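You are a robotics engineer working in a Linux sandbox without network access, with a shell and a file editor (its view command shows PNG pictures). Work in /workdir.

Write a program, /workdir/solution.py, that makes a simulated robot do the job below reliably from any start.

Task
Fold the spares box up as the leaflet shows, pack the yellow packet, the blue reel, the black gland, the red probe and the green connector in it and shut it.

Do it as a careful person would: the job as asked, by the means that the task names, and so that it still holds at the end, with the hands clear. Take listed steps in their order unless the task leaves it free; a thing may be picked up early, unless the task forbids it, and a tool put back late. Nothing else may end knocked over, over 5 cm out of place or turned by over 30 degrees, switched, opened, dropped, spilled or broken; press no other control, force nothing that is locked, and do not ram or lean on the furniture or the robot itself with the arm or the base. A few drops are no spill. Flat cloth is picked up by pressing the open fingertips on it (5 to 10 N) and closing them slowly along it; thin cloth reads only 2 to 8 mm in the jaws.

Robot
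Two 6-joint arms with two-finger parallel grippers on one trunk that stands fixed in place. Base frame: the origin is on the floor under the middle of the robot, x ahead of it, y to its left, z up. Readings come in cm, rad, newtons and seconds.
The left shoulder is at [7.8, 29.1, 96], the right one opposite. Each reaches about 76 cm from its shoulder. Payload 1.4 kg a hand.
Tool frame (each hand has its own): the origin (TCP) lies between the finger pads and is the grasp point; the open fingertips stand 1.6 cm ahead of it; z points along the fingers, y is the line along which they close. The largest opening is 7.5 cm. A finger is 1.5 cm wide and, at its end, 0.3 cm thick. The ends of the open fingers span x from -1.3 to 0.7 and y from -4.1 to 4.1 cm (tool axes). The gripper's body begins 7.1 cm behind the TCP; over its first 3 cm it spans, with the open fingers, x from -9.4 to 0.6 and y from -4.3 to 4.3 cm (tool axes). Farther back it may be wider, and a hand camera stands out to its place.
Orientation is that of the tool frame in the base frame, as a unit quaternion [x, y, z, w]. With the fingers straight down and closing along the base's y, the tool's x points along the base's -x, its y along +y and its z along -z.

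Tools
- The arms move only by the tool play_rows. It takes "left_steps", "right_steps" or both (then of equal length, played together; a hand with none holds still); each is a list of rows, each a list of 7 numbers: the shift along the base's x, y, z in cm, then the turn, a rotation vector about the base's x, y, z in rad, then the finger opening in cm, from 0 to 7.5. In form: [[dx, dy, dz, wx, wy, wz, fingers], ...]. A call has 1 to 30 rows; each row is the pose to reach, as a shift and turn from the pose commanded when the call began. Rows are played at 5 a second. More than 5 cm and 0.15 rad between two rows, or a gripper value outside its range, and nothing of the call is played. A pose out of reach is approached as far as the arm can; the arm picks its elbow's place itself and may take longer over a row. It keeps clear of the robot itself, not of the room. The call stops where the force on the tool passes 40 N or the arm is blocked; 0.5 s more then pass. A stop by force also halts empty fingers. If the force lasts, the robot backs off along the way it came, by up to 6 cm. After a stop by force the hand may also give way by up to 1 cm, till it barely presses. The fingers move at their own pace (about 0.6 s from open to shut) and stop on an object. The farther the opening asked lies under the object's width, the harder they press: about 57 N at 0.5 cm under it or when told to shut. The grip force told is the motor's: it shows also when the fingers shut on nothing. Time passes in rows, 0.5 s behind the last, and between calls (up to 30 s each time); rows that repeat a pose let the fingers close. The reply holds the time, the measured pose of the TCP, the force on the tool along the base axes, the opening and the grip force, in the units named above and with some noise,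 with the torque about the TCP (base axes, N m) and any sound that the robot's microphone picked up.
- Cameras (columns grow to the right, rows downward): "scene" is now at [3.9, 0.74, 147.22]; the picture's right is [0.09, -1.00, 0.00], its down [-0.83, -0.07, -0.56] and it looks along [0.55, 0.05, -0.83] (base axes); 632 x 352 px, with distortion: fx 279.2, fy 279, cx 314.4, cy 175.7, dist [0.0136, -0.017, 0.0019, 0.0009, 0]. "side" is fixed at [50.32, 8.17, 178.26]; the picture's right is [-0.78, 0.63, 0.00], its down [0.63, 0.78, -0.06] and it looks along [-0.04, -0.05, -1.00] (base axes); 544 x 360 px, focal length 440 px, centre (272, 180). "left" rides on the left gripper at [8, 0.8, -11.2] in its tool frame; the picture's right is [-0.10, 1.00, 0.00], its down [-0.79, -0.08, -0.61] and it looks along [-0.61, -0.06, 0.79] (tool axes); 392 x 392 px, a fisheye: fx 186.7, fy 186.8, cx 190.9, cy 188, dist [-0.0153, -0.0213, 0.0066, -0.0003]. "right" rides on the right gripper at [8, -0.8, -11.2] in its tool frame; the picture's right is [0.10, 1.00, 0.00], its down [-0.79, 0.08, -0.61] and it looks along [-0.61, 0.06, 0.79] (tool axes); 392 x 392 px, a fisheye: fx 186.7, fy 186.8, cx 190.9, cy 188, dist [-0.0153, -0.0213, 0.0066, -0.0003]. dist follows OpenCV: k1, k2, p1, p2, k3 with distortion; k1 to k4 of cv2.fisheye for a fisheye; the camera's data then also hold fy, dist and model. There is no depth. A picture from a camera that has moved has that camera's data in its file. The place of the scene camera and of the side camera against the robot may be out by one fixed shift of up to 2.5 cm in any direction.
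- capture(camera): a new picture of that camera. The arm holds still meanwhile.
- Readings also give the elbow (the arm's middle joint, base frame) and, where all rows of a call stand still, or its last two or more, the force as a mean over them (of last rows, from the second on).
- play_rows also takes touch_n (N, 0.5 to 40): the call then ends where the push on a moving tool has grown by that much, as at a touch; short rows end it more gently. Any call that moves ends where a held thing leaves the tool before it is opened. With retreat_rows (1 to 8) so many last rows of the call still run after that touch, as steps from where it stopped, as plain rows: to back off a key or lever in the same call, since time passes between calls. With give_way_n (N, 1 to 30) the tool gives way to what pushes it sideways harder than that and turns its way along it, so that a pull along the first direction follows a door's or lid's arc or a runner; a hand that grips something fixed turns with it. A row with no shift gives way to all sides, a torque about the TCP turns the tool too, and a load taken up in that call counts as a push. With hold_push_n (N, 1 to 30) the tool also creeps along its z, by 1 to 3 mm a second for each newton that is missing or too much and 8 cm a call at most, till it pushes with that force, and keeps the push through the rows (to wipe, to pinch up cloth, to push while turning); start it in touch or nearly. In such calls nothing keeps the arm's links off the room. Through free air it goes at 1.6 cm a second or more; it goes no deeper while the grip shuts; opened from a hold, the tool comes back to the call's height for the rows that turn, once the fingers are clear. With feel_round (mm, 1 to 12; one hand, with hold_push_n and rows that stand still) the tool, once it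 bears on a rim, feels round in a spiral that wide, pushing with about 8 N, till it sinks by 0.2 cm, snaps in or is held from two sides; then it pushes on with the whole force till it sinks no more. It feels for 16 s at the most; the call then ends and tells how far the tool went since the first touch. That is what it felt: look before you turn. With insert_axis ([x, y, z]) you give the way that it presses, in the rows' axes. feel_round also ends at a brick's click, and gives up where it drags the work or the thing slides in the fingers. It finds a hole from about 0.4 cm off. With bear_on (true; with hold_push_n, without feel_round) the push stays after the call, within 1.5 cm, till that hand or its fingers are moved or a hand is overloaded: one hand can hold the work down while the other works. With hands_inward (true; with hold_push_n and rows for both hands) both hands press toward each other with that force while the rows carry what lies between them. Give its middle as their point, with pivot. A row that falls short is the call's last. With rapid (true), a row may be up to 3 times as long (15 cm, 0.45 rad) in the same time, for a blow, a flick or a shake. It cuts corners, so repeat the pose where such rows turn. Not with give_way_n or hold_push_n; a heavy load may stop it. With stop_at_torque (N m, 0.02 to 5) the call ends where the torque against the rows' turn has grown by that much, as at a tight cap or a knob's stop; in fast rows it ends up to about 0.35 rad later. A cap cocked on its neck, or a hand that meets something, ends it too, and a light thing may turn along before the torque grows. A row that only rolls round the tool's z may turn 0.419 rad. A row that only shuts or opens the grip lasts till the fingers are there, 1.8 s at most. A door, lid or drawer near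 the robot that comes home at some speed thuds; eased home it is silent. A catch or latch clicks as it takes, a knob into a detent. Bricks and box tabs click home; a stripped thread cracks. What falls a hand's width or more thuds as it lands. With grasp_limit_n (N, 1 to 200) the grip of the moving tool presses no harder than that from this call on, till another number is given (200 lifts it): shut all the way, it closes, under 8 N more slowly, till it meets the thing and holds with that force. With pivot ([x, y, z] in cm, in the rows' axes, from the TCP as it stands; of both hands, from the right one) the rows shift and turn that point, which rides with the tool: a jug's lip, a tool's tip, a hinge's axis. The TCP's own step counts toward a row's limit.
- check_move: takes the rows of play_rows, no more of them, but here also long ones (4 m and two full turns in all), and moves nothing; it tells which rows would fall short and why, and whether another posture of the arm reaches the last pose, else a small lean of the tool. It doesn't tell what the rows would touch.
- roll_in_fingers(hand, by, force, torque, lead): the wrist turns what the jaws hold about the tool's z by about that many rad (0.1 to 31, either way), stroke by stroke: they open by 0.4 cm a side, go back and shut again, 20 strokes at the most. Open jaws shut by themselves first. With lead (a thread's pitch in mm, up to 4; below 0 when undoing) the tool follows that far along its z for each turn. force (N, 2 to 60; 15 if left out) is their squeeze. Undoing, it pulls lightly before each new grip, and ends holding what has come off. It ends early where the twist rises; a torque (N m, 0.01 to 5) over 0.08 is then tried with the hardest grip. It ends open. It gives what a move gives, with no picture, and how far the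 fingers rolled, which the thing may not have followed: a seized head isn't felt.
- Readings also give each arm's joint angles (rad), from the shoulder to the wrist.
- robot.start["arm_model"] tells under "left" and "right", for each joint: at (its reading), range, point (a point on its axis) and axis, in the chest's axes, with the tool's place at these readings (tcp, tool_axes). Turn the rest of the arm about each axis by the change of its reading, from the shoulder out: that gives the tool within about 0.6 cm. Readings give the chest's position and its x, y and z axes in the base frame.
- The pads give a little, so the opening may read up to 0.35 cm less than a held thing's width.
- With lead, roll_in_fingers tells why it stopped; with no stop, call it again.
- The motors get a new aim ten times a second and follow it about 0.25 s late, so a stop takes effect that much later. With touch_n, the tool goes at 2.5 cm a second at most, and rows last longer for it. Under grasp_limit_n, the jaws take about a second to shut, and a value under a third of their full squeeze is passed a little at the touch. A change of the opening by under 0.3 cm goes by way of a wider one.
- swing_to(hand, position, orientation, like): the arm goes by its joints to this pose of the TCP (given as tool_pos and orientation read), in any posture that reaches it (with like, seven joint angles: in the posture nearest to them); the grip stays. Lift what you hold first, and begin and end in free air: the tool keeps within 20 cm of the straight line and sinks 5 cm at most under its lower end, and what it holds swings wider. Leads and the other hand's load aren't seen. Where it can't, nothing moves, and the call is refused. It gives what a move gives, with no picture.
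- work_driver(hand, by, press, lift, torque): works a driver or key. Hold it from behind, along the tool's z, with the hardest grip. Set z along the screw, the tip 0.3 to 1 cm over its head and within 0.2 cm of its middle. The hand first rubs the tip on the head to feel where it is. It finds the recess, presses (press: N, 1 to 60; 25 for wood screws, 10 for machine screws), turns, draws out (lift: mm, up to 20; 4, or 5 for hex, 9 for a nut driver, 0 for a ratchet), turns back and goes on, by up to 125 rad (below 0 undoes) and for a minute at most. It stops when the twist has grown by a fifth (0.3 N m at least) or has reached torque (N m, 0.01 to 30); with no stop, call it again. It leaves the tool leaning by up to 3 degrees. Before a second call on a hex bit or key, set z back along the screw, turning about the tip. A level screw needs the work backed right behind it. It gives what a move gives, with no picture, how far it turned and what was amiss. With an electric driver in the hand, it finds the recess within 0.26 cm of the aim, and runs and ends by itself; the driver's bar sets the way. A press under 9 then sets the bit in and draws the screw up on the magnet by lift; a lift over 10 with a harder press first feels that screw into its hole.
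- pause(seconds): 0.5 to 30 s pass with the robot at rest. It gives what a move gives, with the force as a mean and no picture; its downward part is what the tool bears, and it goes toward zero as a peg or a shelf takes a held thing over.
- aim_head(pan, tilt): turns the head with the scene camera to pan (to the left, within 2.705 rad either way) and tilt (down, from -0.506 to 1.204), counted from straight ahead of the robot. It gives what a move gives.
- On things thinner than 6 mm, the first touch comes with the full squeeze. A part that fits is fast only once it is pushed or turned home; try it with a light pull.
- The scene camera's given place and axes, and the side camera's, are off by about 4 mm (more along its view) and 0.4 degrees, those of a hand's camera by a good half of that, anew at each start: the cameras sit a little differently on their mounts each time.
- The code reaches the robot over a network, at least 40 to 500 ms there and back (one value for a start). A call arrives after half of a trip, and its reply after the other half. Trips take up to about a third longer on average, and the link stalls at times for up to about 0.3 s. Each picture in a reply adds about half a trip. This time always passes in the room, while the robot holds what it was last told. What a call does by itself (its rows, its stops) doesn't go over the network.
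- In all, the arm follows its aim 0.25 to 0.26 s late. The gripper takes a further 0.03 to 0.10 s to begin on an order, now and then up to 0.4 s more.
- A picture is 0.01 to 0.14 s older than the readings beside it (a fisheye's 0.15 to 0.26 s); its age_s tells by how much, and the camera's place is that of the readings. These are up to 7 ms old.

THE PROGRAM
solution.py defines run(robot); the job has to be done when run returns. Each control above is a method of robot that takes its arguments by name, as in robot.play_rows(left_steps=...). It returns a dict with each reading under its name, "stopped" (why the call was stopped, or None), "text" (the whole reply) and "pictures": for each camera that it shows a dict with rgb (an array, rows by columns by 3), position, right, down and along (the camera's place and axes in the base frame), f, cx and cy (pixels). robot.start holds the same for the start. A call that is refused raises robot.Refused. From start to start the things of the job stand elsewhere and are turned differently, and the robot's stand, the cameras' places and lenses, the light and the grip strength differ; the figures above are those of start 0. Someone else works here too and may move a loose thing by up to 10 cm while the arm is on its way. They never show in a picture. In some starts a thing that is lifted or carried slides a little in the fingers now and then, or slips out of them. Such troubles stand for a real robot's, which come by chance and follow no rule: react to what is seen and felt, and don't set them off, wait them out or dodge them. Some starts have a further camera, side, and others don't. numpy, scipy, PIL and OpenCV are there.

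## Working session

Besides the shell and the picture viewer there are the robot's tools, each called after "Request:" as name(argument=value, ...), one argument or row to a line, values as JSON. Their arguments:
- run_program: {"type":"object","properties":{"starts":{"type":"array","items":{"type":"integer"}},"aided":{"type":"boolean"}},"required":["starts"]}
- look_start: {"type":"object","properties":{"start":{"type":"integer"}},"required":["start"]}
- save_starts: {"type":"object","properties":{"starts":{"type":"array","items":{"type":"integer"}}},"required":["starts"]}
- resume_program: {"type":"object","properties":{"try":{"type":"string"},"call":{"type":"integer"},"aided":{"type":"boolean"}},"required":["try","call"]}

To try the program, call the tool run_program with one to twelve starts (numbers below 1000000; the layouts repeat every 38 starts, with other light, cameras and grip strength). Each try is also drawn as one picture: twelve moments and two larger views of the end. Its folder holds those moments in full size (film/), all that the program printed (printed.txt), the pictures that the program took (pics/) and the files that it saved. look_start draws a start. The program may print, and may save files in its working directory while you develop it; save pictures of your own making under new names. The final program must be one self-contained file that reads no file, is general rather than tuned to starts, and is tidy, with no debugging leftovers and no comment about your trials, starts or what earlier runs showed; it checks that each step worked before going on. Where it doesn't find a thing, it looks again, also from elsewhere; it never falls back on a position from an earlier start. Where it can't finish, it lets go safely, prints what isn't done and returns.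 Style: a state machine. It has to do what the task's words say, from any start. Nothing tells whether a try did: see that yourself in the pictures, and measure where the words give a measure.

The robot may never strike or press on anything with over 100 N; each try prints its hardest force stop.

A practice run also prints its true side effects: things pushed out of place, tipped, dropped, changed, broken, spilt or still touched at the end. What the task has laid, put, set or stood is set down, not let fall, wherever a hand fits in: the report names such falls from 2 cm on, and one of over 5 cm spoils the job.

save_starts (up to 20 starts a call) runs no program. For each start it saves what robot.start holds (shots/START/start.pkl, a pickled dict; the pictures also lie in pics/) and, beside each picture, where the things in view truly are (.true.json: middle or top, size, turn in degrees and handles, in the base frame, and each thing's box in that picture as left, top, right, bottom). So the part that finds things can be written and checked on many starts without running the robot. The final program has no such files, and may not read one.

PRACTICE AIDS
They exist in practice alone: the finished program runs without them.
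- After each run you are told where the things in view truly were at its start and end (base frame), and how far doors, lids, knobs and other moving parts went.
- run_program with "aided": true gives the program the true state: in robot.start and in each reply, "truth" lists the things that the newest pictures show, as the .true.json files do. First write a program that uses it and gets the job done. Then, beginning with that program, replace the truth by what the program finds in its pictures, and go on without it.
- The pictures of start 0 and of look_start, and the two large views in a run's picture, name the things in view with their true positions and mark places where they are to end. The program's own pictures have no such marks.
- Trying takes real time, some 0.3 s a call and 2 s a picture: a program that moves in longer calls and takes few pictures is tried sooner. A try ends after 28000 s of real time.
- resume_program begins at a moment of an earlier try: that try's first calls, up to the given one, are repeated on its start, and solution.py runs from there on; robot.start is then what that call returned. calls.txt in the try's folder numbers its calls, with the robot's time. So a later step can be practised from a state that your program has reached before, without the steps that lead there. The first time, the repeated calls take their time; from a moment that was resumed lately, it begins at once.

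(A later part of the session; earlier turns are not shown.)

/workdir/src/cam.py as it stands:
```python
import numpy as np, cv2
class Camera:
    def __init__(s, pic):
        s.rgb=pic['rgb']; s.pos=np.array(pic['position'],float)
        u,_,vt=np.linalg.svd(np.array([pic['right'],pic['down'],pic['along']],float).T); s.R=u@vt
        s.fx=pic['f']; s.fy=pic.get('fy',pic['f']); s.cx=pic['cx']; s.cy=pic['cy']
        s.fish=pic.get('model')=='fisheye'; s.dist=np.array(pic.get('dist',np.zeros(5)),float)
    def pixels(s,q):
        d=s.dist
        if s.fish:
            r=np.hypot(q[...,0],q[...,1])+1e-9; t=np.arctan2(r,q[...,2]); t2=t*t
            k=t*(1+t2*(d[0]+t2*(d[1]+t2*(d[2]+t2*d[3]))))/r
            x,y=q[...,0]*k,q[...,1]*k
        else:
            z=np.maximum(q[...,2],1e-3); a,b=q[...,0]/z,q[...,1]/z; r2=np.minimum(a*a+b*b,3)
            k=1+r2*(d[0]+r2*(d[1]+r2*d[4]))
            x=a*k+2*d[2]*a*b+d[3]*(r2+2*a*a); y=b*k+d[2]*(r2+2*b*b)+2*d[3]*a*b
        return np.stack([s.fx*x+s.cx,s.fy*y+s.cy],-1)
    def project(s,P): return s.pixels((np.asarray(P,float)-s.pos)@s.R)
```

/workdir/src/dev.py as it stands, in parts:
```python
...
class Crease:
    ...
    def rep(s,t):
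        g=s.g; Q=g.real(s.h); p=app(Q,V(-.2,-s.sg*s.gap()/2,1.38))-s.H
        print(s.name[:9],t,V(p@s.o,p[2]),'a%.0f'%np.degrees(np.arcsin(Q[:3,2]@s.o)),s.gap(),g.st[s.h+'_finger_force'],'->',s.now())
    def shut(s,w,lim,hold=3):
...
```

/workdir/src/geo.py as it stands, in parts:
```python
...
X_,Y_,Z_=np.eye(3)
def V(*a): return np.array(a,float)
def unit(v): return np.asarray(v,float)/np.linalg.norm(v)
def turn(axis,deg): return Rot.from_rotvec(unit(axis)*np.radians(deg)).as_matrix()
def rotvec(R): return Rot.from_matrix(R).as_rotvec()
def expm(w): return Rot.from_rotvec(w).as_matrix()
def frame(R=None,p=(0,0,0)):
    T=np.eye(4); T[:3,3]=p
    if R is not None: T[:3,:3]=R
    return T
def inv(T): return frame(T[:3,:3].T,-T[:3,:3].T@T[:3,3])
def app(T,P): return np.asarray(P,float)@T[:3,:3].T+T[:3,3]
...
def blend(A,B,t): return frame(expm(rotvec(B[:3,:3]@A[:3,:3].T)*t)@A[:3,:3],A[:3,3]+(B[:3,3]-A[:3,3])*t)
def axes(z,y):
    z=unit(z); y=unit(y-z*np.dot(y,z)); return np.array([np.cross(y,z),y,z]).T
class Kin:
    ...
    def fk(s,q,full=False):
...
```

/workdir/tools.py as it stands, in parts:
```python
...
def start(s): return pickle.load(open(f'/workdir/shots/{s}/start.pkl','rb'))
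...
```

View /workdir/v/a.png

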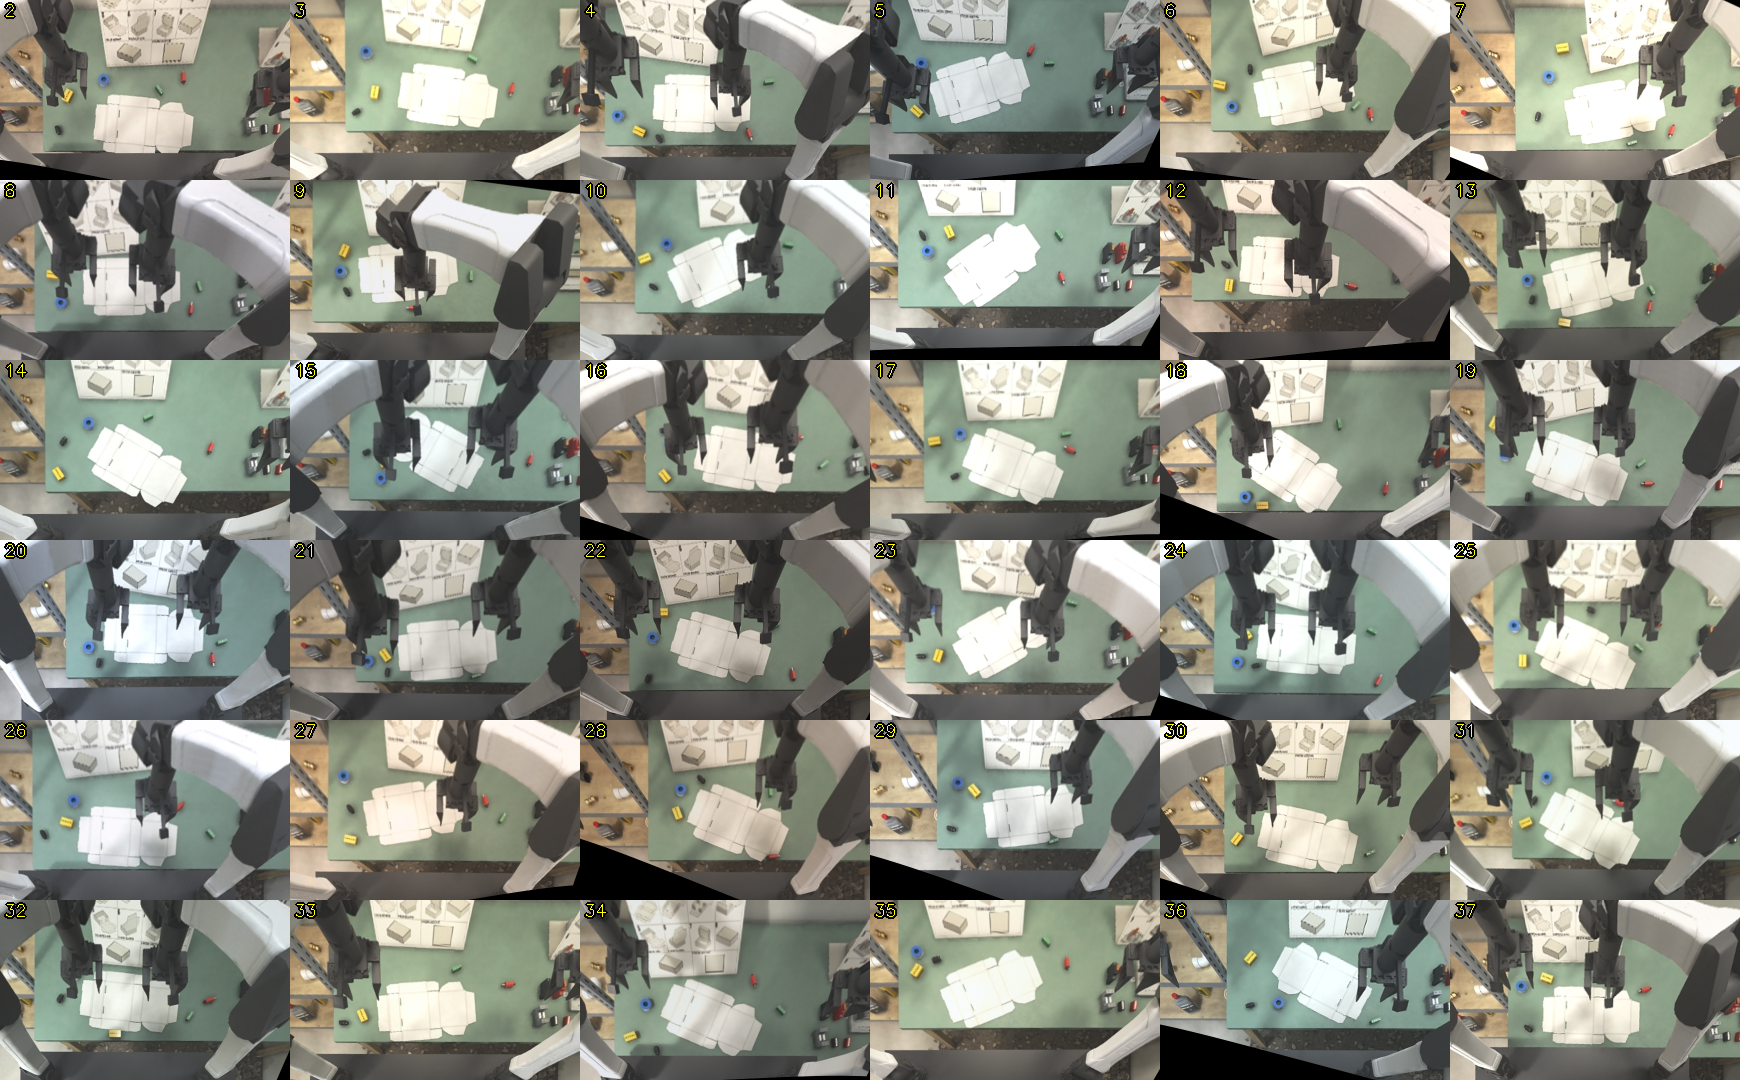

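```bash
cd /workdir && cat > an5.py <<'E'
import sys; sys.path.insert(0,'src')
from tools import *; from geo import *
np.set_printoptions(precision=3,suppress=True,linewidth=170)
S=start(0)
for h in ('left','right'):
    k=Kin(S['arm_model'][h],frame(None,(0,0,96)))
    T,J,P=k.fk(np.array([0,0,np.pi/2,np.pi/2,np.pi/2,0]),True); print(h,T,P,J[3:].T,k.rng,sep='\n')
    T,J,P=k.fk(np.array([0,np.pi/2,0,0,np.pi/2,0]),True); print(h,T,P,J[3:].T,sep='\n')
E
python an5.py
```

```text
left
[[ -1.      0.     -0.     28.097]
 [  0.      1.     -0.     30.006]
 [  0.     -0.     -1.    104.37 ]
 [  0.      0.      0.      1.   ]]
[[  6.     30.     91.91 ]
 [  8.004  29.995  96.   ]
 [  7.994  29.998 122.403]
 [ 32.505  29.997 128.405]
 [ 36.445  30.001 121.002]
 [ 32.503  30.    117.475]]
[[ 0.  0. -1.]
 [-0.  1.  0.]
 [-0.  1.  0.]
 [-0.  1. -0.]
 [ 1.  0. -0.]
 [ 0.  0.  1.]]
[[-2.583  3.019]
 [-1.536  2.059]
 [ 0.035  3.054]
 [-1.536  1.536]
 [ 0.035  3.107]
 [-2.059  2.059]]
left
[[-0.     0.     1.    82.952]
 [ 0.     1.    -0.    30.007]
 [-1.     0.    -0.    97.604]
 [ 0.     0.     0.     1.   ]]
[[  6.     30.     91.91 ]
 [  8.004  29.995  96.   ]
 [ 34.406  29.998  96.01 ]
 [ 58.917  29.997 102.011]
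 [ 66.319  30.002 105.952]
 [ 69.847  30.    102.01 ]]
[[ 0.  0. -1.]
 [-0.  1.  0.]
 [-0.  1.  0.]
 [-0.  1. -0.]
 [ 0.  0.  1.]
 [-1.  0.  0.]]
right
[[ -1.      0.     -0.     28.101]
 [  0.      1.      0.    -30.   ]
 [  0.      0.     -1.    104.369]
 [  0.      0.      0.      1.   ]]
[[  6.    -30.     91.91 ]
 [  8.003 -29.996  96.   ]
 [  8.003 -29.995 122.4  ]
 [ 32.503 -30.004 128.394]
 [ 36.45  -30.002 120.998]
 [ 32.498 -29.998 117.464]]
[[ 0.  0.  1.]
 [-0.  1.  0.]
 [-0.  1.  0.]
 [-0.  1. -0.]
 [-1. -0.  0.]
 [ 0.  0. -1.]]
[[-2.583  3.019]
 [-1.536  2.059]
 [ 0.035  3.054]
 [-1.536  1.536]
 [ 0.035  3.107]
 [-2.059  2.059]]
right
[[ -0.     -0.      1.     82.928]
 [  0.      1.      0.    -29.999]
 [ -1.      0.     -0.     97.592]
 [  0.      0.      0.      1.   ]]
[[  6.    -30.     91.91 ]
 [  8.003 -29.996  96.   ]
 [ 34.404 -29.995  96.   ]
 [ 58.903 -30.003 101.993]
 [ 66.298 -30.001 105.94 ]
 [ 69.833 -29.997 101.989]]
[[ 0.  0.  1.]
 [-0.  1.  0.]
 [-0.  1.  0.]
 [-0.  1.  0.]
 [-0. -0. -1.]
 [ 1.  0.  0.]]
```

```bash
cd /workdir && cat >> src/geo.py <<'E'
SIDE={'left':1,'right':-1}
LOW=V(-2.583,-1.536,0.035,-1.536,0.035,-2.059); HIGH=V(3.019,2.059,3.054,1.536,3.107,2.059)
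def aik(h,T):
    "closed form; T (...,4,4) -> q (...,6), margin in cm"
    sg=SIDE[h]; x,z,p=T[...,:3,0],T[...,:3,2],T[...,:3,3]
    W=p-16.63*z-4.4*x-V(6,30*sg,96); az=np.arctan2(W[...,1],W[...,0]); c,s=np.cos(az),np.sin(az)
    zr,zt=z[...,0]*c+z[...,1]*s,z[...,1]*c-z[...,0]*s
    phi=np.arctan2(-z[...,2],zr); phi=np.where(phi<-np.pi/2,phi+2*np.pi,phi)
    r=np.hypot(W[...,0],W[...,1])-2-7.4*np.cos(phi); v=W[...,2]+7.4*np.sin(phi); d=np.hypot(r,v)
    bend=np.arccos(np.clip((d*d-26.4**2-25.22**2)/(2*26.4*25.22),-1,1))
    q2=np.pi/2-np.arctan2(v,r)-np.arctan2(25.22*np.sin(bend),26.4+25.22*np.cos(bend)); q3=bend+0.2402
    n=np.stack([np.sin(phi)*c,np.sin(phi)*s,np.cos(phi)],-1)
    q6=sg*np.arctan2((T[...,:3,1]*n).sum(-1),-(x*n).sum(-1))*S6
    q=np.stack([-sg*az,q2,q3,phi+np.pi/2-q2-q3,np.pi/2+S5*sg*np.arcsin(np.clip(zt,-1,1)),q6],-1)
    return q,np.minimum(51.62-d,15*np.minimum(q-LOW,HIGH-q).min(-1))
S5=1;S6=1
E
cat > an5.py <<'E'
import sys; sys.path.insert(0,'src')
from tools import *; from geo import *
np.set_printoptions(precision=3,suppress=True,linewidth=170)
S=start(0)
for h in ('left','right'):
    k=Kin(S['arm_model'][h],frame(None,(0,0,96)))
    for q in ([.3,.8,1.4,.9,1.2,.7],[-.3,1.1,.8,.3,2.2,-1.7]):
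        print(h,q,aik(h,k.fk(np.array(q))))
E
python an5.py
```

```text
left [0.3, 0.8, 1.4, 0.9, 1.2, 0.7] (array([ 0.3,  0.8,  1.4,  0.9,  1.2, -0.7]), np.float64(8.432159735641697))
left [-0.3, 1.1, 0.8, 0.3, 2.2, -1.7] (array([-0.3  ,  1.101,  0.797,  0.302,  2.2  ,  1.7  ]), np.float64(1.9848558249953783))
right [0.3, 0.8, 1.4, 0.9, 1.2, 0.7] (array([ 0.3,  0.8,  1.4,  0.9,  1.2, -0.7]), np.float64(8.436243456118305))
right [-0.3, 1.1, 0.8, 0.3, 2.2, -1.7] (array([-0.3,  1.1,  0.8,  0.3,  2.2,  1.7]), np.float64(2.0060063674497215))
```

```bash
cd /workdir && sed -i 's/q6=sg\*np.arctan2/q6=-sg*np.arctan2/; s/\*S6$//; s/S5\*sg/sg/; /^S5=1/d' src/geo.py && python an5.py | head -1 && cat > an6.py <<'E'
import sys; sys.path.insert(0,'src')
from geo import *
CX=np.arange(50,29,-2.); CY=np.arange(16,-17,-4.)
def tip(p,R,off): return frame(R,np.asarray(p,float)-R@off)
BODY=np.array([[x,y,z] for x in (-9.4,.6) for y in (-4.3,4.3) for z in (-7.1,-10)]+[[-4.4+3*a,3*b,-16.6] for a,b in ((1,0),(-1,0),(0,1),(0,-1))])
def margin(h,Ts,yaw):
    B=np.array([[frame(turn(Z_,yaw),(x,y,72)) for y in CY] for x in CX])
    T=B[:,:,None]@np.array(Ts); m=aik(h,T)[1]
    P=np.einsum('...ij,kj->...ki',T[...,:3,:3],BODY)+T[...,None,:3,3]
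    m=np.minimum(m,np.maximum(P[...,0]-16.5,P[...,2]-90).min(-1))
    return m.min(-1)
def stroke(H,o,L,sg,lean,top=50):
    o=V(*o,0); out=[]
    for a,z in ((-3.5,5),(-3.5,.3),(top/2,.3),(top,.3),(top,4)):
        t=np.radians(a); R=axes(o*np.sin(t)-Z_*np.cos(t),sg*o); R=R@turn(Y_,lean)
        out.append(tip(V(*H,z),R,V(-.2,-sg*(L+1)/2,1.38)))
    return out
def show(ops,yaw):
    M=[]
    for name,h,opts in ops: M.append(np.max([margin(h,o,yaw) for o in opts],0))
    print('   '+''.join('%-28s'%(n+' '+h) for n,h,_ in ops))
    for i,x in enumerate(CX): print('%2d '%x+''.join(''.join('%3d'%np.clip(np.floor(v),-9,9) if v>0 else '  .' for v in m[i])+'|' for m in M))
def S(Hs,o,L,leans,top=50): return [stroke(H,o,L,sg,l,top) for H in Hs for sg in (1,-1) for l in leans]
if __name__=='__main__':
  print('cy',CY)
  for leans in ((0,),(-20,-10,0,10,20)):
    print(leans)
    for h in ('left','right'):
        show([('far',h,S([(-9.15,y) for y in (-4,0,4)],(-1,0),5.1,leans)),('near',h,S([(9.15,y) for y in (-4,0,4)],(1,0),5.1,leans))]+
          ([('inner',h,S([(0,-12.9)],(0,-1),5,leans))] if h=='left' else [('flap',h,S([(0,25.57)],(0,1),4.3,leans)),('farwing',h,S([(-8.68,20.5)],(-1,0),4.3,leans)),('nearwing',h,S([(8.68,20.5)],(1,0),4.3,leans))]),180)
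E
python an6.py
```

```text
left [0.3, 0.8, 1.4, 0.9, 1.2, 0.7] (array([0.3, 0.8, 1.4, 0.9, 1.2, 0.7]), np.float64(8.432159735641697))
cy [ 16.  12.   8.   4.   0.  -4.  -8. -12. -16.]
(0,)
   far left                    near left                   inner left                  
50   .  .  .  .  .  .  .  .  .|  .  .  .  .  .  .  .  .  .|  1  .  .  .  .  .  .  .  .|
48   .  .  .  .  .  .  .  .  .|  .  .  .  .  .  .  .  .  .|  3  0  .  .  .  .  .  .  .|
46   .  .  .  .  .  .  .  .  .|  .  .  .  .  .  .  .  .  .|  4  2  .  .  .  .  .  .  .|
44   1  0  .  .  .  .  .  .  .|  .  .  .  .  .  .  .  .  .|  5  3  0  .  .  .  .  .  .|
42   3  2  1  0  .  .  .  .  .|  .  .  .  .  .  .  .  .  .|  6  4  2  .  .  .  .  .  .|
40   5  3  2  1  0  .  .  .  .|  0  0  .  .  .  .  .  .  .|  7  5  2  0  .  .  .  .  .|
38   5  3  2  1  .  .  .  .  .|  1  0  .  .  .  .  .  .  .|  7  5  3  1  .  .  .  .  .|
36   7  5  4  2  0  .  .  .  .|  2  1  0  .  .  .  .  .  .|  8  6  4  2  .  .  .  .  .|
34   8  7  5  3  1  .  .  .  .|  0  0  0  0  0  .  .  .  .|  8  6  4  2  0  .  .  .  .|
32   8  8  7  5  3  0  .  .  .|  .  .  .  .  .  .  .  .  .|  9  7  5  3  1  .  .  .  .|
30   8  8  8  7  4  2  .  .  .|  .  .  .  .  .  .  .  .  .|  9  7  5  3  1  .  .  .  .|
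   far right                   near right                  flap right                  farwing right               nearwing right              
50   .  .  .  .  .  .  .  .  .|  .  .  .  .  .  .  .  .  .|  .  .  .  .  .  1  3  3  2|  .  .  .  .  .  .  .  .  .|  .  .  .  .  .  .  .  .  .|
48   .  .  .  .  .  .  .  .  .|  .  .  .  .  .  .  .  .  .|  .  .  .  .  1  3  4  5  4|  .  .  .  .  .  .  .  .  .|  .  .  .  .  .  .  .  .  .|
46   .  .  .  .  .  .  .  .  .|  .  .  .  .  .  .  .  .  .|  .  .  .  .  2  5  6  7  6|  .  .  .  .  0  0  0  0  0|  .  .  .  .  .  .  .  .  .|
44   .  .  .  .  .  .  .  0  1|  .  .  .  .  .  .  .  .  .|  .  .  .  1  3  6  8  9  8|  .  .  0  1  2  2  2  2  2|  .  .  .  .  .  .  .  .  .|
42   .  .  .  .  .  0  1  2  3|  .  .  .  .  .  .  .  .  .|  .  .  .  2  4  7  9  9  9|  .  1  2  3  4  4  4  4  4|  .  .  .  .  .  .  .  .  .|
40   .  .  .  .  0  1  2  3  5|  .  .  .  .  .  .  .  0  0|  .  .  0  3  5  7  9  9  9|  0  1  2  4  5  6  6  6  6|  .  .  .  0  0  0  0  0  0|
38   .  .  .  .  .  1  2  3  5|  .  .  .  .  .  .  .  0  1|  .  .  1  3  6  8  9  9  9|  .  1  3  4  6  7  7  7  7|  .  .  .  0  1  1  1  1  1|
36   .  .  .  .  0  2  4  5  7|  .  .  .  .  .  .  0  1  2|  .  .  2  4  6  8  9  9  9|  1  3  5  6  8  7  6  6  7|  .  .  0  1  2  2  2  2  2|
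34   .  .  .  .  1  3  5  7  8|  .  .  .  .  0  0  0  0  0|  .  0  2  5  7  9  9  9  9|  2  4  6  8  7  6  5  5  6|  .  0  1  1  1  1  1  1  1|
32   .  .  .  0  3  5  7  8  8|  .  .  .  .  .  .  .  .  .|  .  1  3  5  7  9  9  9  9|  4  6  8  8  6  5  4  4  5|  .  .  .  .  .  .  .  .  .|
30   .  .  .  2  4  7  8  8  8|  .  .  .  .  .  .  .  .  .|  .  1  3  5  7  9  9  9  9|  5  8  8  7  5  4  3  3  4|  .  .  .  .  .  .  .  .  .|
(-20, -10, 0, 10, 20)
   far left                    near left                   inner left                  
50   .  .  .  .  .  .  .  .  .|  .  .  .  .  .  .  .  .  .|  9  8  6  3  0  .  .  .  .|
48   .  .  .  .  .  .  .  .  .|  .  .  .  .  .  .  .  .  .|  9  9  8  5  2  .  .  .  .|
46   .  .  .  .  .  .  .  .  .|  .  .  .  .  .  .  .  .  .|  9  9  9  6  3  0  .  .  .|
44   1  1  1  1  0  .  .  .  .|  0  0  0  0  .  .  .  .  .|  9  9  9  8  5  1  .  .  .|
42   3  3  3  3  2  1  .  .  .|  1  1  1  .  .  .  .  .  .|  9  9  9  8  5  2  .  .  .|
40   5  5  4  3  2  0  .  .  .|  2  2  1  1  1  0  .  .  .|  9  9  9  8  5  2  .  .  .|
38   7  6  5  4  2  1  .  .  .|  3  3  2  2  2  2  1  .  .|  9  9  9  8  5  3  .  .  .|
36   8  8  7  6  4  2  0  .  .|  2  2  2  2  2  2  2  1  .|  9  9  9  8  5  3  0  .  .|
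34   8  8  8  8  6  4  2  .  .|  0  0  0  0  0  0  0  0  0|  9  9  8  8  6  3  0  .  .|
32   8  8  8  8  8  6  3  1  .|  .  .  .  .  .  .  .  .  .|  9  9  7  7  5  3  0  .  .|
30   8  8  8  8  8  7  5  3  0|  .  .  .  .  .  .  .  .  .|  9  8  8  6  5  3  1  .  .|
   far right                   near right                  flap right                  farwing right               nearwing right              
50   .  .  .  .  .  .  .  .  .|  .  .  .  .  .  .  .  .  .|  .  1  4  6  9  9  9  9  9|  .  .  .  .  .  .  .  .  .|  .  .  .  .  .  .  .  .  .|
48   .  .  .  .  .  .  .  .  .|  .  .  .  .  .  .  .  .  .|  .  2  5  8  9  9  9  9  9|  .  .  .  .  .  .  .  .  .|  .  .  .  .  .  .  .  .  .|
46   .  .  .  .  .  .  .  .  .|  .  .  .  .  .  .  .  .  .|  0  4  7  9  9  9  9  9  9|  .  0  0  0  0  0  0  0  0|  .  .  .  .  .  .  .  .  .|
44   .  .  .  .  0  1  1  1  1|  .  .  .  .  .  0  0  0  0|  2  5  8  9  9  9  9  9  9|  1  2  2  2  2  2  2  2  2|  .  0  0  0  .  .  .  .  .|
42   .  .  .  1  2  3  3  3  3|  .  .  .  .  .  .  1  1  1|  2  5  8  9  9  9  9  9  9|  2  3  4  4  4  4  4  4  4|  .  0  1  1  1  0  .  0  0|
40   .  .  .  0  2  3  4  5  5|  .  .  .  0  1  1  1  2  2|  3  6  8  9  9  9  9  9  9|  2  3  4  6  6  6  6  6  6|  0  0  2  2  2  1  0  1  1|
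38   .  .  .  1  2  4  5  6  7|  .  .  1  2  2  2  2  3  3|  3  6  8  9  9  9  9  9  9|  3  5  6  7  7  8  7  8  8|  2  2  2  3  3  2  1  2  2|
36   .  .  0  2  4  6  7  8  8|  .  1  2  2  2  2  2  2  2|  3  6  8  9  9  9  9  9  9|  5  7  8  8  8  8  8  8  7|  3  3  3  3  3  3  2  3  3|
34   .  .  2  4  6  8  8  8  8|  0  0  0  0  0  0  0  0  0|  3  6  8  8  9  9  9  9  9|  7  8  8  8  8  8  8  8  8|  1  1  1  1  1  1  1  1  1|
32   .  1  3  6  8  8  8  8  8|  .  .  .  .  .  .  .  .  .|  3  6  7  8  9  9  9  9  9|  9  8  8  8  8  8  7  7  8|  .  .  .  .  .  .  .  .  .|
30   0  3  5  7  8  8  8  8  8|  .  .  .  .  .  .  .  .  .|  3  6  6  8  8  9  9  9  9|  7  8  8  8  8  7  6  6  8|  .  .  .  .  .  .  .  .  .|
```

```bash
cd /workdir
cat > src/rig.py <<'E'
import numpy as np, pickle, os
from geo import *
from cam import *
np.set_printoptions(precision=2,suppress=True,linewidth=170)
KQ=V(80,80,80,10,10,10)
TIP=V(-.2,0,1.38)
OTHER={'left':'right','right':'left'}
def place(p,R,at=TIP): return frame(R,np.asarray(p,float)-R@at)
def lean(az,tilt=0,roll=0,side=0):
    return turn(Z_,az)@turn(Y_,-tilt)@turn(X_,side)@turn(Z_,roll)@np.diag([-1.,1,-1])
def sind(a): return np.sin(np.radians(a))
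def cosd(a): return np.cos(np.radians(a))
class Way:
    def __init__(s,T=None,gap=None,push=None,at=TIP): s.T,s.gap,s.push,s.at=T,gap,push,at
def way(p,R,gap=None,push=None,at=TIP): return Way(place(p,R,at),gap,push,at)
BODY=np.array([[x,y,z] for x in (-9.4,.6) for y in (-4.3,4.3) for z in (-7.1,-10)]+[[-4.4+3*a,3*b,-16.6] for a,b in ((1,0),(-1,0),(0,1),(0,-1))])
class Arm:
    def __init__(s,rig,name,model):
        s.rig,s.name=rig,name; s.kin=Kin(model,frame(None,(0,0,96))); s.dq=np.zeros(6); s.mount=np.eye(4); s.trim=np.zeros(6)
        s.cmd=s.read(); s.grip=min(7.5,s.gap)
    def get(s,k): return s.rig.st[s.name+'_'+k]
    @property
    def gap(s): return s.get('finger_gap')
    def read(s): return frame(Rot.from_quat(s.get('orientation')).as_matrix(),s.get('tool_pos'))
    def joints(s,T): return aik(s.name,T)[0]
    def offset(s,T,d):
        q=s.joints(T); return s.kin.fk(q+d)@inv(s.kin.fk(q))@T
    def pose(s): return s.offset(s.read(),s.dq)
    def point(s,at=TIP): return app(s.pose(),at)
    def aim(s,w):
        d=s.trim-s.dq
        if w.push is not None:
            J=s.kin.fk(s.joints(w.T),True)[1]; d=d+J.T@np.r_[w.push,np.cross(w.T[:3,:3]@w.at,w.push)]/100/KQ
        return s.offset(w.T,d)
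    def margin(s,ways):
        T=np.array([w.T for w in ways]); q,m=aik(s.name,T); m=np.minimum(m,15*np.minimum(q-s.dq-LOW,HIGH-q+s.dq).min(-1))
        P=np.einsum('nij,kj->nki',T[:,:3,:3],BODY)+T[:,None,:3,3]
        m=np.minimum(m,np.maximum(P[...,0]-16.5,P[...,2]-90).min(-1))
        return m.min()
    def go(s,*ways,**kw): return s.rig.move({s:ways},**kw)
    def settle(s,w,**kw):
        s.go(w,hold=1,**kw); s.trim=np.clip(s.trim+s.joints(w.T)-s.joints(s.pose()),-.03,.03); s.go(w,hold=1)
    def travel(s,w,height=86):
        s.trim=np.zeros(6)
        def raised(T):
            return frame(None,(0,0,max(0,height-app(T,TIP)[2])))@T
        def near(T):
            for k in range(12):
                if aik(s.name,T)[1]>.7: break
                d=unit(V(6,30*SIDE[s.name],0)-T[:3,3]*V(1,1,0))
                T=frame(expm(np.cross(Z_,d)*.05),T[:3,3])@frame(T[:3,:3])
            return T
        A,B=near(raised(s.pose())),near(raised(w.T)); a,b=s.joints(A),s.joints(B); n=int(np.abs(a-b).max()/.25)+1
        mid=[]
        for t in np.arange(1,n)/n:
            T=s.kin.fk(a+(b-a)*t); mid.append(Way(near(raised(T))))
        return s.go(Way(A),*mid,Way(B,w.gap),w,step=4,rot=.14)
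class Rig:
    def __init__(s,robot,key):
        s.r=robot; s.st=dict(robot.start); s.T={}; s.take(robot.start)
        m=robot.start.get('arm_model') or pickle.load(open('/workdir/shots/0/start.pkl','rb'))['arm_model']
        s.left,s.right=[Arm(s,h,m[h]) for h in ('left','right')]; s.arms=(s.left,s.right)
        dq,mount,_=pickle.load(open('/workdir/cal/%s.pkl'%key,'rb'))
        for a in s.arms: a.dq,a.mount=dq[a.name],mount[a.name]
        if robot.start['clock']>0:
            r=robot.play_rows(left_steps=[[0,0,0,0,0,0,s.left.grip]],right_steps=[[0,0,0,0,0,0,s.right.grip]]); s.take(r)
    def take(s,r):
        s.st.update(r); s.fresh=set()
        for t in r.get('truth',[]): s.T[t['name']]=t; s.fresh.add(t['name'])
        return r
    def move(s,paths,step=3.0,rot=0.13,hold=0,**kw):
        seq={a:[] for a in paths}; cur={a:(a.cmd,a.grip) for a in paths}
        for k in range(max(map(len,paths.values()))):
            nxt={}
            for a,p in paths.items():
                w=p[min(k,len(p)-1)]; nxt[a]=(cur[a][0] if w.T is None else a.aim(w),cur[a][1] if w.gap is None else w.gap)
            n=int(max(max(np.linalg.norm(nxt[a][0][:3,3]-cur[a][0][:3,3])/step,np.linalg.norm(rotvec(nxt[a][0][:3,:3]@cur[a][0][:3,:3].T))/rot) for a in paths)-1e-6)+1
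            for a in paths: seq[a]+=[(blend(cur[a][0],nxt[a][0],i/n),nxt[a][1]) for i in range(1,n+1)]
            cur=nxt
        for a in seq: seq[a]+=seq[a][-1:]*hold
        for i in range(0,len(seq[a]),30):
            rows={a.name+'_steps':[[*map(float,T[:3,3]-a.cmd[:3,3]),*map(float,rotvec(T[:3,:3]@a.cmd[:3,:3].T)),float(np.clip(g,0,7.5))] for T,g in q[i:i+30]] for a,q in seq.items()}
            r=s.take(s.r.play_rows(**rows,**kw))
            for a,q in seq.items(): a.cmd,a.grip=q[i:i+30][-1]
            odd=[k+': '+str(v) for k,v in r.items() if 'reach' in k or 'sound' in k or 'hear' in k or 'micro' in k]
            if odd: print('  !',odd)
            if r['stopped'] or any('reach' in k for k in r):
                if r['stopped'] and 'touch_n' not in kw: print('  stopped:',r['stopped'])
                for a in seq: a.cmd=a.read()
                return False
        return True
    def snap(s,c): return s.take(s.r.capture(camera=c))['pictures'][c]
    def box(s):
        b=s.T['spares box']; return frame(turn(Z_,b['yaw']),(b['centre'][0],b['centre'][1],72.0))
    def now(s,n): return s.T['spares box '+n]['now']
    def angles(s):
        b=s.T['spares box']
        return ' '.join('%s=%.0f'%(''.join(w[0] for w in n.split()[2:]).upper(),t['now']) for n,t in sorted(s.T.items()) if 'now' in t and n in s.fresh and abs(t['now'])>1.5)+' box %s %s t%s'%(b['centre'],b['yaw'],b['tilt'])
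    def watch(s,*names):
        for c in ('side','scene','left','right'):
            if all('spares box '+n in s.fresh for n in names): return
            s.snap(c)
E
cat > src/ops.py <<'E'
from rig import *
class Crease:
    def __init__(s,g,arms,name,hinge,out,L,along=(0,)):
        s.g,s.arms,s.name,s.hinge,s.out,s.L,s.along=g,arms,name,V(*hinge,0),V(*out,0),L,along
        best=-99
        for arm in arms:
            for s.u in along:
                for s.sg in (1,-1):
                    for s.lean in (0,-7,7,-14,14,-20,20):
                        s.locate(); m=arm.margin([s.W(a,L+1,0,z,-.4) for a,z in ((-3.5,5),(-3.5,.3),(25,.3),(52,.3),(50,3))])
                        v=min(m,2.5)-abs(s.lean)*.03-abs(s.u)*.05
                        if v>best: best=v; pick=(arm,s.u,s.sg,s.lean,m)
        s.arm,s.u,s.sg,s.lean,m=pick; s.locate(); print(name,s.arm.name,pick[1:])
    def locate(s):
        B=s.g.box(); s.H=app(B,s.hinge+np.cross(Z_,s.out)*s.u); s.o=B[:3,:3]@s.out
    def R(s,a): return axes(s.o*sind(a)-Z_*cosd(a),s.sg*s.o)@turn(Y_,s.lean)
    def at(s,gap): return V(-.2-.65*np.clip(s.lean/7,-1,1),-s.sg*(gap/2+.15),1.38)
    def W(s,a,gap,F=0,z=.28,x=-.4,cmd=None):
        return way(s.H+s.o*x+Z_*z,s.R(a),gap if cmd is None else cmd,-Z_*F,s.at(gap))
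    def rep(s,t):
        p=s.arm.point(s.at(s.arm.gap))-s.H
        print('  ',t,V(p@s.o,p[2]),'a%.0f'%np.degrees(np.arcsin(s.arm.pose()[:3,2]@s.o/cosd(s.lean))),s.arm.gap,s.arm.get('finger_force'),'->',s.g.now(s.name))
    def stroke(s,tilt,th=0,first=False,squeeze=0,wait=0):
        W=s.W; arm=s.arm; s.locate(); w=min(7.5,s.L*cosd(th)+1.1); a0=-3.5 if th<5 else 0; back=-.6 if th>5 else -.4
        if first: arm.travel(W(a0,w,0,6,back))
        arm.go(W(a0,w,0,6,back),W(a0,w,0,3,back)); arm.settle(W(a0,w,0,.9)); s.g.watch(s.name)
        arm.go(W(a0,w,2),W(a0,w,14),hold=1,step=.4); s.rep('down')
        arm.go(W(a0,w-.9,14,cmd=0),hold=3,grasp_limit_n=7); s.rep('grip'); w=arm.gap
        arm.go(W(a0*.7,w,24,cmd=0)); arm.go(W(a0*.7,w,24,cmd=0),hold=1,grasp_limit_n=12); w=arm.gap
        arm.go(*[W(a,w,24,cmd=0) for a in np.linspace(0,tilt,4)[1:]],rot=.1); s.rep('up')
        for lim in squeeze or ():
            arm.go(W(tilt,arm.gap,24,cmd=0),hold=4,grasp_limit_n=lim); s.rep('squeeze')
        if wait: s.g.take(s.g.r.pause(seconds=wait)); s.rep('wait')
        w=arm.gap; arm.trim=np.zeros(6)
        arm.go(W(tilt,w+.4,3),W(tilt,w+2,0,.9,-.3),W(tilt,w+2,0,3,-2),W(tilt*.5,w+2,0,7,-2),hold=1); s.rep('free')
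E
cat > solution.py <<'E'
import sys; sys.path.insert(0,'/workdir/src')
from ops import *
def run(robot):
    g=Rig(robot,33)
    g.left.travel(way((30,28,92),lean(0))); g.right.travel(way((30,-30,92),lean(0)))
    c=Crease(g,[g.right],'lid flap',(0,25.57),(0,1),4.33,(0,-3,3))
    c.stroke(50,first=True); c.stroke(50,22); c.stroke(50,35,squeeze=(20,35,200),wait=20)
    c.stroke(62,65,squeeze=(20,35,200),wait=20)
E
```

```text
(no output)
```

Request:
run_program(
  starts=[33],
  aided=true,
)

```text
start 33: the program ran to its end; ended at 115 s after 47 calls; force stops 0; side effects: none; picture: runs/026_start33/film.png
truly, at the start (base frame, cm): spares box middle [39.9, 2.1, 72.1], turned -176.0 degrees; yellow packet middle [37.2, 27.1, 73.0], turned 24.0 degrees; spares box inside top [39.9, 1.9, 72.3], turned -176.0 degrees; blue reel middle [60.2, 26.9, 72.9], turned -42.0 degrees; black gland middle [33.8, 36.4, 73.1], turned 178.0 degrees; red probe middle [52.7, -43.5, 73.0], turned 3.0 degrees; green connector middle [60.2, -18.3, 73.0], turned -63.0 degrees; surge arrester socket middle [37.0, -58.5, 74.3], turned -83.0 degrees; black plug-in fuse middle [35.0, -66.0, 73.1], turned -86.0 degrees; black fuse holder middle [50.0, -60.5, 75.1], turned -94.0 degrees; red fuse holder middle [50.0, -66.5, 75.1], turned -85.0 degrees; red plug-in fuse middle [35.0, -72.0, 73.1], turned -98.0 degrees; spares box right front ear middle [27.5, 11.0, 72.1], turned to -0.0 degrees (shut 90.0, open 0.0); spares box inner wall middle [38.8, 17.5, 72.1], turned to -0.0 degrees (shut 90.0, open 0.0); spares box wall top middle [39.0, 14.7, 72.1], turned to -0.0 degrees (shut 90.0, open 0.0); spares box front wall middle [39.2, 11.8, 72.1], turned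 to -0.0 degrees (shut 90.0, open 0.0)
truly, at the end (base frame, cm): spares box middle [39.6, 2.4, 72.1], turned -176.0 degrees; yellow packet middle [37.2, 27.1, 73.0], turned 24.0 degrees; spares box inside top [39.6, 2.2, 72.3], turned -176.0 degrees; blue reel middle [60.2, 26.9, 72.9], turned -42.0 degrees; black gland middle [33.8, 36.4, 73.1], turned 178.0 degrees; red probe middle [52.7, -43.5, 73.0], turned 3.0 degrees; green connector middle [60.2, -18.3, 73.0], turned -63.0 degrees; spares box lid flap middle [41.4, -23.4, 74.2], turned to 82.8 degrees (shut 90.0, open 0.0); spares box lid middle [40.9, -16.5, 72.1], turned to 0.0 degrees (shut 90.0, open 0.0); spares box left lid wing middle [51.6, -16.0, 72.2], turned to 0.3 degrees (shut 90.0, open 0.0); spares box right lid wing middle [30.4, -17.6, 72.2], turned to 0.2 degrees (shut 90.0, open 0.0); spares box back wall middle [40.3, -7.3, 72.1], turned to -0.0 degrees (shut 90.0, open 0.0); spares box left back ear middle [51.9, -6.4, 72.2], turned to 0.0 degrees (shut 90.0, open 0.0); spares box right back ear middle [28.6, -8.1, 72.2], turned to 0.0 degrees (shut 90.0, open 0.0); spares box inner wall middle [38.4, 17.8, 72.2], turned to -0.0 degrees (shut 90.0, open 0.0); spares box wall top middle [38.6, 15.0, 72.2], turned to -0.0 degrees (shut 90.0, open 0.0)
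truly, parts that move: spares box right front ear turns from 90 (shut) to 0 (open) degrees: -0 at the start, -0 to -0 on the way, 0 at the end; spares box inner wall turns from 90 (shut) to 0 (open) degrees: -0 at the start, -0 to -0 on the way, -0 at the end; spares box wall top turns from 90 (shut) to 0 (open) degrees: -0 at the start, -0 to -0 on the way, -0 at the end; spares box front wall turns from 90 (shut) to 0 (open) degrees: -0 at the start, -0 to -0 on the way, -0 at the end; spares box right lid wing turns from 90 (shut) to 0 (open) degrees: 0 at the start, 0 to 0.2 on the way, 0.2 at the end; spares box lid flap turns from 90 (shut) to 0 (open) degrees: 0 at the start, 0 to 138.6 on the way, 82.8 at the end; spares box lid turns from 90 (shut) to 0 (open) degrees: 0 at the start, -0.1 to 0.1 on the way, 0 at the end; spares box right back ear turns from 90 (shut) to 0 (open) degrees: 0 at the start, 0 to 0 on the way, 0 at the end
lid flap right (0, -1, 0, np.float64(5.046594687040119))
   down [-0.22  0.07] a-2 5.4 0.1 -> 0.1
   grip [-0.09  0.05] a-3 4.42 9.9 -> 0.4
   up [-0.24 -0.18] a49 3.87 9.0 -> 53.1
   free [-2.12  6.89] a25 5.84 0.1 -> 22.3
   down [-0.17  0.11] a0 5.19 0.0 -> 22.3
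   grip [-0.08  0.1 ] a-0 4.14 6.8 -> 22.8
   up [-0.25 -0.21] a48 3.67 9.2 -> 73.6
   free [-2.1   6.86] a25 5.65 0.1 -> 35.5
   down [-0.39  0.09] a-0 4.77 0.0 -> 35.5
   grip [-0.45  0.08] a-0 3.97 5.8 -> 36.3
   up [-0.58 -0.21] a46 0.24 11.3 -> 136.6
   squeeze [-0.76 -0.29] a48 0.24 20.8 -> 137.7
   squeeze [-0.75 -0.29] a48 0.23 31.1 -> 138.0
   squeeze [-0.74 -0.29] a48 0.21 52.6 -> 138.3
   wait [-0.74 -0.29] a48 0.21 53.1 -> 138.4
   free [-2.05  6.88] a25 2.19 0.0 -> 82.5
   down [-0.31  0.09] a0 2.91 0.3 -> 82.5
   grip [-0.16  0.07] a-1 0.98 0.0 -> 82.5
   up [-0.7  -0.46] a59 1.67 14.9 -> 124.1
   squeeze [-0.7 -0.4] a58 1.68 19.3 -> 123.3
   squeeze [-0.71 -0.4 ] a58 1.59 28.0 -> 124.4
   squeeze [-0.72 -0.38] a57 1.25 48.4 -> 129.0
   wait [-0.8  -0.37] a57 0.59 35.1 -> 138.6
  ! ['right hand out of reach, approached as far as the arm can: row 6 (row 6: joint 4 at its end (1 is at the shoulder); short by 1.0 cm and 0.0 rad)']
   free [-1.31  1.99] a62 2.86 0.0 -> 83.0
```

```bash
cd /workdir
cat >> src/ops.py <<'E'
def choose(arm,make,options,cap=2.5):
    "first option with the best margin"
    best=max(options,key=lambda o:min(cap,arm.margin(make(*o)))); m=arm.margin(make(*best))
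    print('  choose',arm.name,best,'%.1f'%m); return best
def hold(g,arm,p,tilt=30,F=25):
    "press the shut fingertips on the card at p (box frame), leaning away from the other hand"
    B=g.box(); P=app(B,p); away=B[:3,1]*np.sign(B[1,1])*SIDE[arm.name]; z=-Z_*cosd(tilt)-away*sind(tilt)
    def make(roll):
        R=axes(z,np.cross(Z_,away))@turn(Z_,roll); return [way(P+away*2+Z_*8,R,0),way(P+Z_*.8,R,0),way(P,R,0,-Z_*F)]
    W=make(*choose(arm,make,[(r,) for r in (90,-90,60,-60,120,-120,0,180)]))
    arm.travel(W[0]); arm.go(W[1],hold=1); arm.go(W[2],hold=1,step=.4,grasp_limit_n=200); print('  hold',arm.get('force'),app(inv(B),arm.point()))
    return W
def ear(g,arm,sx,sy,top=145,r=4.2,h=3.0):
    B=g.box(); name='%s %s ear'%('right' if sx>0 else 'left','back' if sy>0 else 'front'); side=name.split()[0]+' side'; g.watch(side,name)
    th=g.now(side)
    def pt(f,r,n,th=90):
        d=V(-sx*sind(f),sy*cosd(f),0); N=V(sx*cosd(f),sy*sind(f),0)
        return app(B,V(sx*(9.15+h*cosd(th)),sy*6.83,h)+d*r+N*n)
    def make(az,tilt):
        rad=pt(70,r,0)-V(6,30*SIDE[arm.name],0); rad[2]=0
        R=turn(np.cross(rad,Z_),tilt)@lean(az*SIDE[arm.name])
        W=[way(pt(0,r,2,th)+Z_*4,R,0),way(pt(0,r,2,th),R,0)]+[way(pt(f,r,.7),R,0) for f in np.linspace(0,top,11)]
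        return W+[way(pt(f,r,.9),R,0) for f in np.linspace(top,70,5)[1:]]+[way(pt(70,r,1.2)+Z_*4,R,0)]
    W=make(*choose(arm,make,[(a,t) for t in (0,8,16,24) for a in (70,55,40)],1.5))
    arm.travel(W[0]); arm.go(W[1]); g.watch(side,name)
    for w in (W[2:6],W[6:9],W[9:13]):
        arm.go(*w,step=1.2,hold=1); print('  ',g.angles(),arm.get('force'))
    arm.go(*W[13:],step=1.5); print(name,g.angles())
E
cat > solution.py <<'E'
import sys; sys.path.insert(0,'/workdir/src')
from ops import *
def run(robot):
    g=Rig(robot,33)
    g.left.travel(way((30,28,92),lean(0))); g.right.travel(way((30,-30,92),lean(0)))
    for n,sx in (('left',-1),('right',1)):
        c=Crease(g,[g.left],n+' side',(9.15*sx,0),(sx,0),5.1,(0,-2,2,-4,4))
        c.stroke(50,first=True); c.stroke(50,22); c.stroke(52,35,squeeze=(20,))
    g.left.travel(way((30,28,92),lean(0)))
    W=hold(g,g.right,V(0,4,.28))
    ear(g,g.left,-1,-1); ear(g,g.left,1,-1)
    g.right.go(W[1],W[0]); g.right.travel(way((30,-30,92),lean(0)))
    W=hold(g,g.left,V(0,-2,.28))
    ear(g,g.right,-1,1); ear(g,g.right,1,1)
    g.left.go(W[1],W[0]); g.left.travel(way((30,28,92),lean(0))); g.right.travel(way((30,-30,92),lean(0)))
    g.snap('side'); print(g.angles())
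E
```

```text
(no output)
```

Request:
run_program(
  starts=[33],
  aided=true,
)

```text
start 33: the program ran to its end; ended at 202 s after 113 calls; force stops 2, the hardest at 40 N; side effects: none; picture: runs/027_start33/film.png
truly, at the start (base frame, cm): spares box middle [39.9, 2.1, 72.1], turned -176.0 degrees; yellow packet middle [37.2, 27.1, 73.0], turned 24.0 degrees; spares box inside top [39.9, 1.9, 72.3], turned -176.0 degrees; blue reel middle [60.2, 26.9, 72.9], turned -42.0 degrees; black gland middle [33.8, 36.4, 73.1], turned 178.0 degrees; red probe middle [52.7, -43.5, 73.0], turned 3.0 degrees; green connector middle [60.2, -18.3, 73.0], turned -63.0 degrees; surge arrester socket middle [37.0, -58.5, 74.3], turned -83.0 degrees; black plug-in fuse middle [35.0, -66.0, 73.1], turned -86.0 degrees; black fuse holder middle [50.0, -60.5, 75.1], turned -94.0 degrees; red fuse holder middle [50.0, -66.5, 75.1], turned -85.0 degrees; red plug-in fuse middle [35.0, -72.0, 73.1], turned -98.0 degrees; spares box right front ear middle [27.5, 11.0, 72.1], turned to -0.0 degrees (shut 90.0, open 0.0); spares box inner wall middle [38.8, 17.5, 72.1], turned to -0.0 degrees (shut 90.0, open 0.0); spares box wall top middle [39.0, 14.7, 72.1], turned to -0.0 degrees (shut 90.0, open 0.0); spares box front wall middle [39.2, 11.8, 72.1], turned to -0.0 degrees (shut 90.0, open 0.0)
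truly, at the end (base frame, cm): spares box middle [39.0, 1.8, 72.1], turned -174.0 degrees; yellow packet middle [37.2, 27.1, 73.0], turned 24.0 degrees; spares box inside top [39.0, 1.6, 72.3], turned -174.0 degrees; blue reel middle [60.2, 26.9, 72.9], turned -42.0 degrees; black gland middle [33.8, 36.4, 73.1], turned 178.0 degrees; red probe middle [52.7, -43.5, 73.0], turned 3.0 degrees; green connector middle [60.2, -18.3, 73.0], turned -63.0 degrees; spares box right lid wing middle [30.6, -18.5, 72.2], turned to 0.1 degrees (shut 90.0, open 0.0); spares box inner wall middle [37.3, 17.2, 72.2], turned to 0.0 degrees (shut 90.0, open 0.0); spares box lid flap middle [42.1, -25.7, 72.2], turned to 0.0 degrees (shut 90.0, open 0.0); spares box wall top middle [37.6, 14.4, 72.2], turned to 0.0 degrees (shut 90.0, open 0.0); spares box lid middle [41.1, -17.0, 72.1], turned to -0.0 degrees (shut 90.0, open 0.0); spares box right front ear middle [26.3, 10.2, 72.2], turned to 0.2 degrees (shut 90.0, open 0.0); spares box front wall middle [38.0, 11.5, 72.2], turned to 0.1 degrees (shut 90.0, open 0.0); spares box right back ear middle [28.5, -9.1, 72.2], turned to 0.3 degrees (shut 90.0, open 0.0); spares box left front ear middle [49.5, 12.8, 72.7], turned to 0.8 degrees (shut 90.0, open 0.0)
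truly, parts that move: spares box right front ear turns from 90 (shut) to 0 (open) degrees: -0 at the start, -0 to 0.2 on the way, 0.2 at the end; spares box inner wall turns from 90 (shut) to 0 (open) degrees: -0 at the start, -0 to -0 on the way, 0 at the end; spares box wall top turns from 90 (shut) to 0 (open) degrees: -0 at the start, -0 to -0 on the way, 0 at the end; spares box front wall turns from 90 (shut) to 0 (open) degrees: -0 at the start, -0 to 0.9 on the way, 0.1 at the end; spares box right lid wing turns from 90 (shut) to 0 (open) degrees: 0 at the start, 0 to 0.1 on the way, 0.1 at the end; spares box lid flap turns from 90 (shut) to 0 (open) degrees: 0 at the start, 0 to 0 on the way, 0 at the end; spares box lid turns from 90 (shut) to 0 (open) degrees: 0 at the start, -0.1 to 0.1 on the way, -0 at the end; spares box right back ear turns from 90 (shut) to 0 (open) degrees: 0 at the start, 0 to 0.3 on the way, 0.3 at the end
9
  stopped: stopped in row 8 (left hand): the arm was blocked; the commanded pose is now the measured one
   up [0.87 0.83] a52 0.02 21.6 -> 11.6
  stopped: stopped in row 11 (left hand): the arm was blocked (hand on something outside); the commanded pose is now the measured one
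   squeeze [-0.1   0.64] a53 0.02 21.4 -> 11.6
   free [-3.66  4.7 ] a21 1.97 0.1 -> 11.6
right side left (0, -1, -20, np.float64(3.1456259375569595))
   down [ 1.22 -0.36] a1 6.1 0.1 -> 0.1
   grip [ 1.3  -0.34] a0 4.05 13.3 -> 0.1
  stopped: stopped in row 2 (left hand): the force on the tool passed its limit at 40 N (the readings are from after the stop); the commanded pose is now the measured one
   up [ 0.87 -0.83] a49 0.0 0.1 -> 0.0
   free [-1.2   5.86] a27 1.96 0.1 -> 0.0
   down [-0.05  0.09] a1 5.83 0.0 -> 0.1
   grip [0.14 0.09] a1 4.17 2.1 -> 0.0
   up [ 0.26 -0.83] a50 0.0 40.5 -> 0.1
   free [-1.45  5.98] a27 1.98 0.1 -> 0.1
  stopped: stopped in row 2 (left hand): the force on the tool passed its limit at 40 N (the readings are from after the stop); the commanded pose is now the measured one
   down [-0.18  0.19] a-0 5.25 0.1 -> -0.0
   grip [0.4 0.2] a-0 3.64 2.0 -> -0.0
   up [ 1.4  -0.87] a54 0.0 5.7 -> 0.0
   squeeze [ 1.39 -0.87] a54 0.0 5.1 -> 0.0
   free [-1.89  6.75] a26 2.05 0.1 -> 0.0
  choose right (-90,) 11.8
  hold [-0.6, -0.7, 26.6] [ 0.23  4.85 -0.19]
  choose left (70, 0) 4.1
   LS=12 box [39.0, 1.9, 72.1] -174.0 t0 [0.2, -0.9, -0.1]
   LS=12 box [39.0, 1.9, 72.1] -174.0 t0 [-1.1, 0.2, 0.2]
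   LS=12 box [39.0, 1.9, 72.1] -174.0 t0 [-0.7, 0.8, -0.3]
left front ear LS=12 box [39.0, 1.9, 72.1] -174.0 t0
  choose left (70, 0) 2.8
   LS=12 box [39.0, 1.9, 72.1] -174.0 t0 [-1.6, 0.3, -0.5]
   LS=12 box [39.0, 1.9, 72.1] -174.0 t0 [-1.5, 1.3, 0.0]
   LS=12 box [39.0, 1.9, 72.1] -174.0 t0 [-0.1, 0.5, 0.9]
right front ear LS=12 box [39.0, 1.9, 72.1] -174.0 t0
  choose left (90,) 15.8
  hold [-0.1, 0.9, 24.0] [ 0.85 -3.34 -0.68]
  choose right (70, 8) 3.5
   LS=12 box [39.0, 1.9, 72.1] -174.0 t0 [1.1, -0.1, -0.3]
   LS=12 box [39.0, 1.9, 72.1] -174.0 t0 [1.0, 0.4, -0.6]
   LS=12 box [39.0, 1.9, 72.1] -174.0 t0 [-0.8, -1.2, -0.5]
left back ear LS=12 box [39.0, 1.9, 72.1] -174.0 t0
  choose right (70, 0) 2.3
    box [39.0, 1.9, 72.1] -174.0 t0 [-1.2, -0.3, 1.5]
   LS=12 box [39.0, 1.9, 72.1] -174.0 t0 [-1.7, -1.1, -0.7]
   LS=12 box [39.0, 1.9, 72.1] -174.0 t0 [1.0, 0.9, -0.9]
right back ear LS=12 box [39.0, 1.9, 72.1] -174.0 t0
 box [39.0, 1.8, 72.1] -174.0 t0
```

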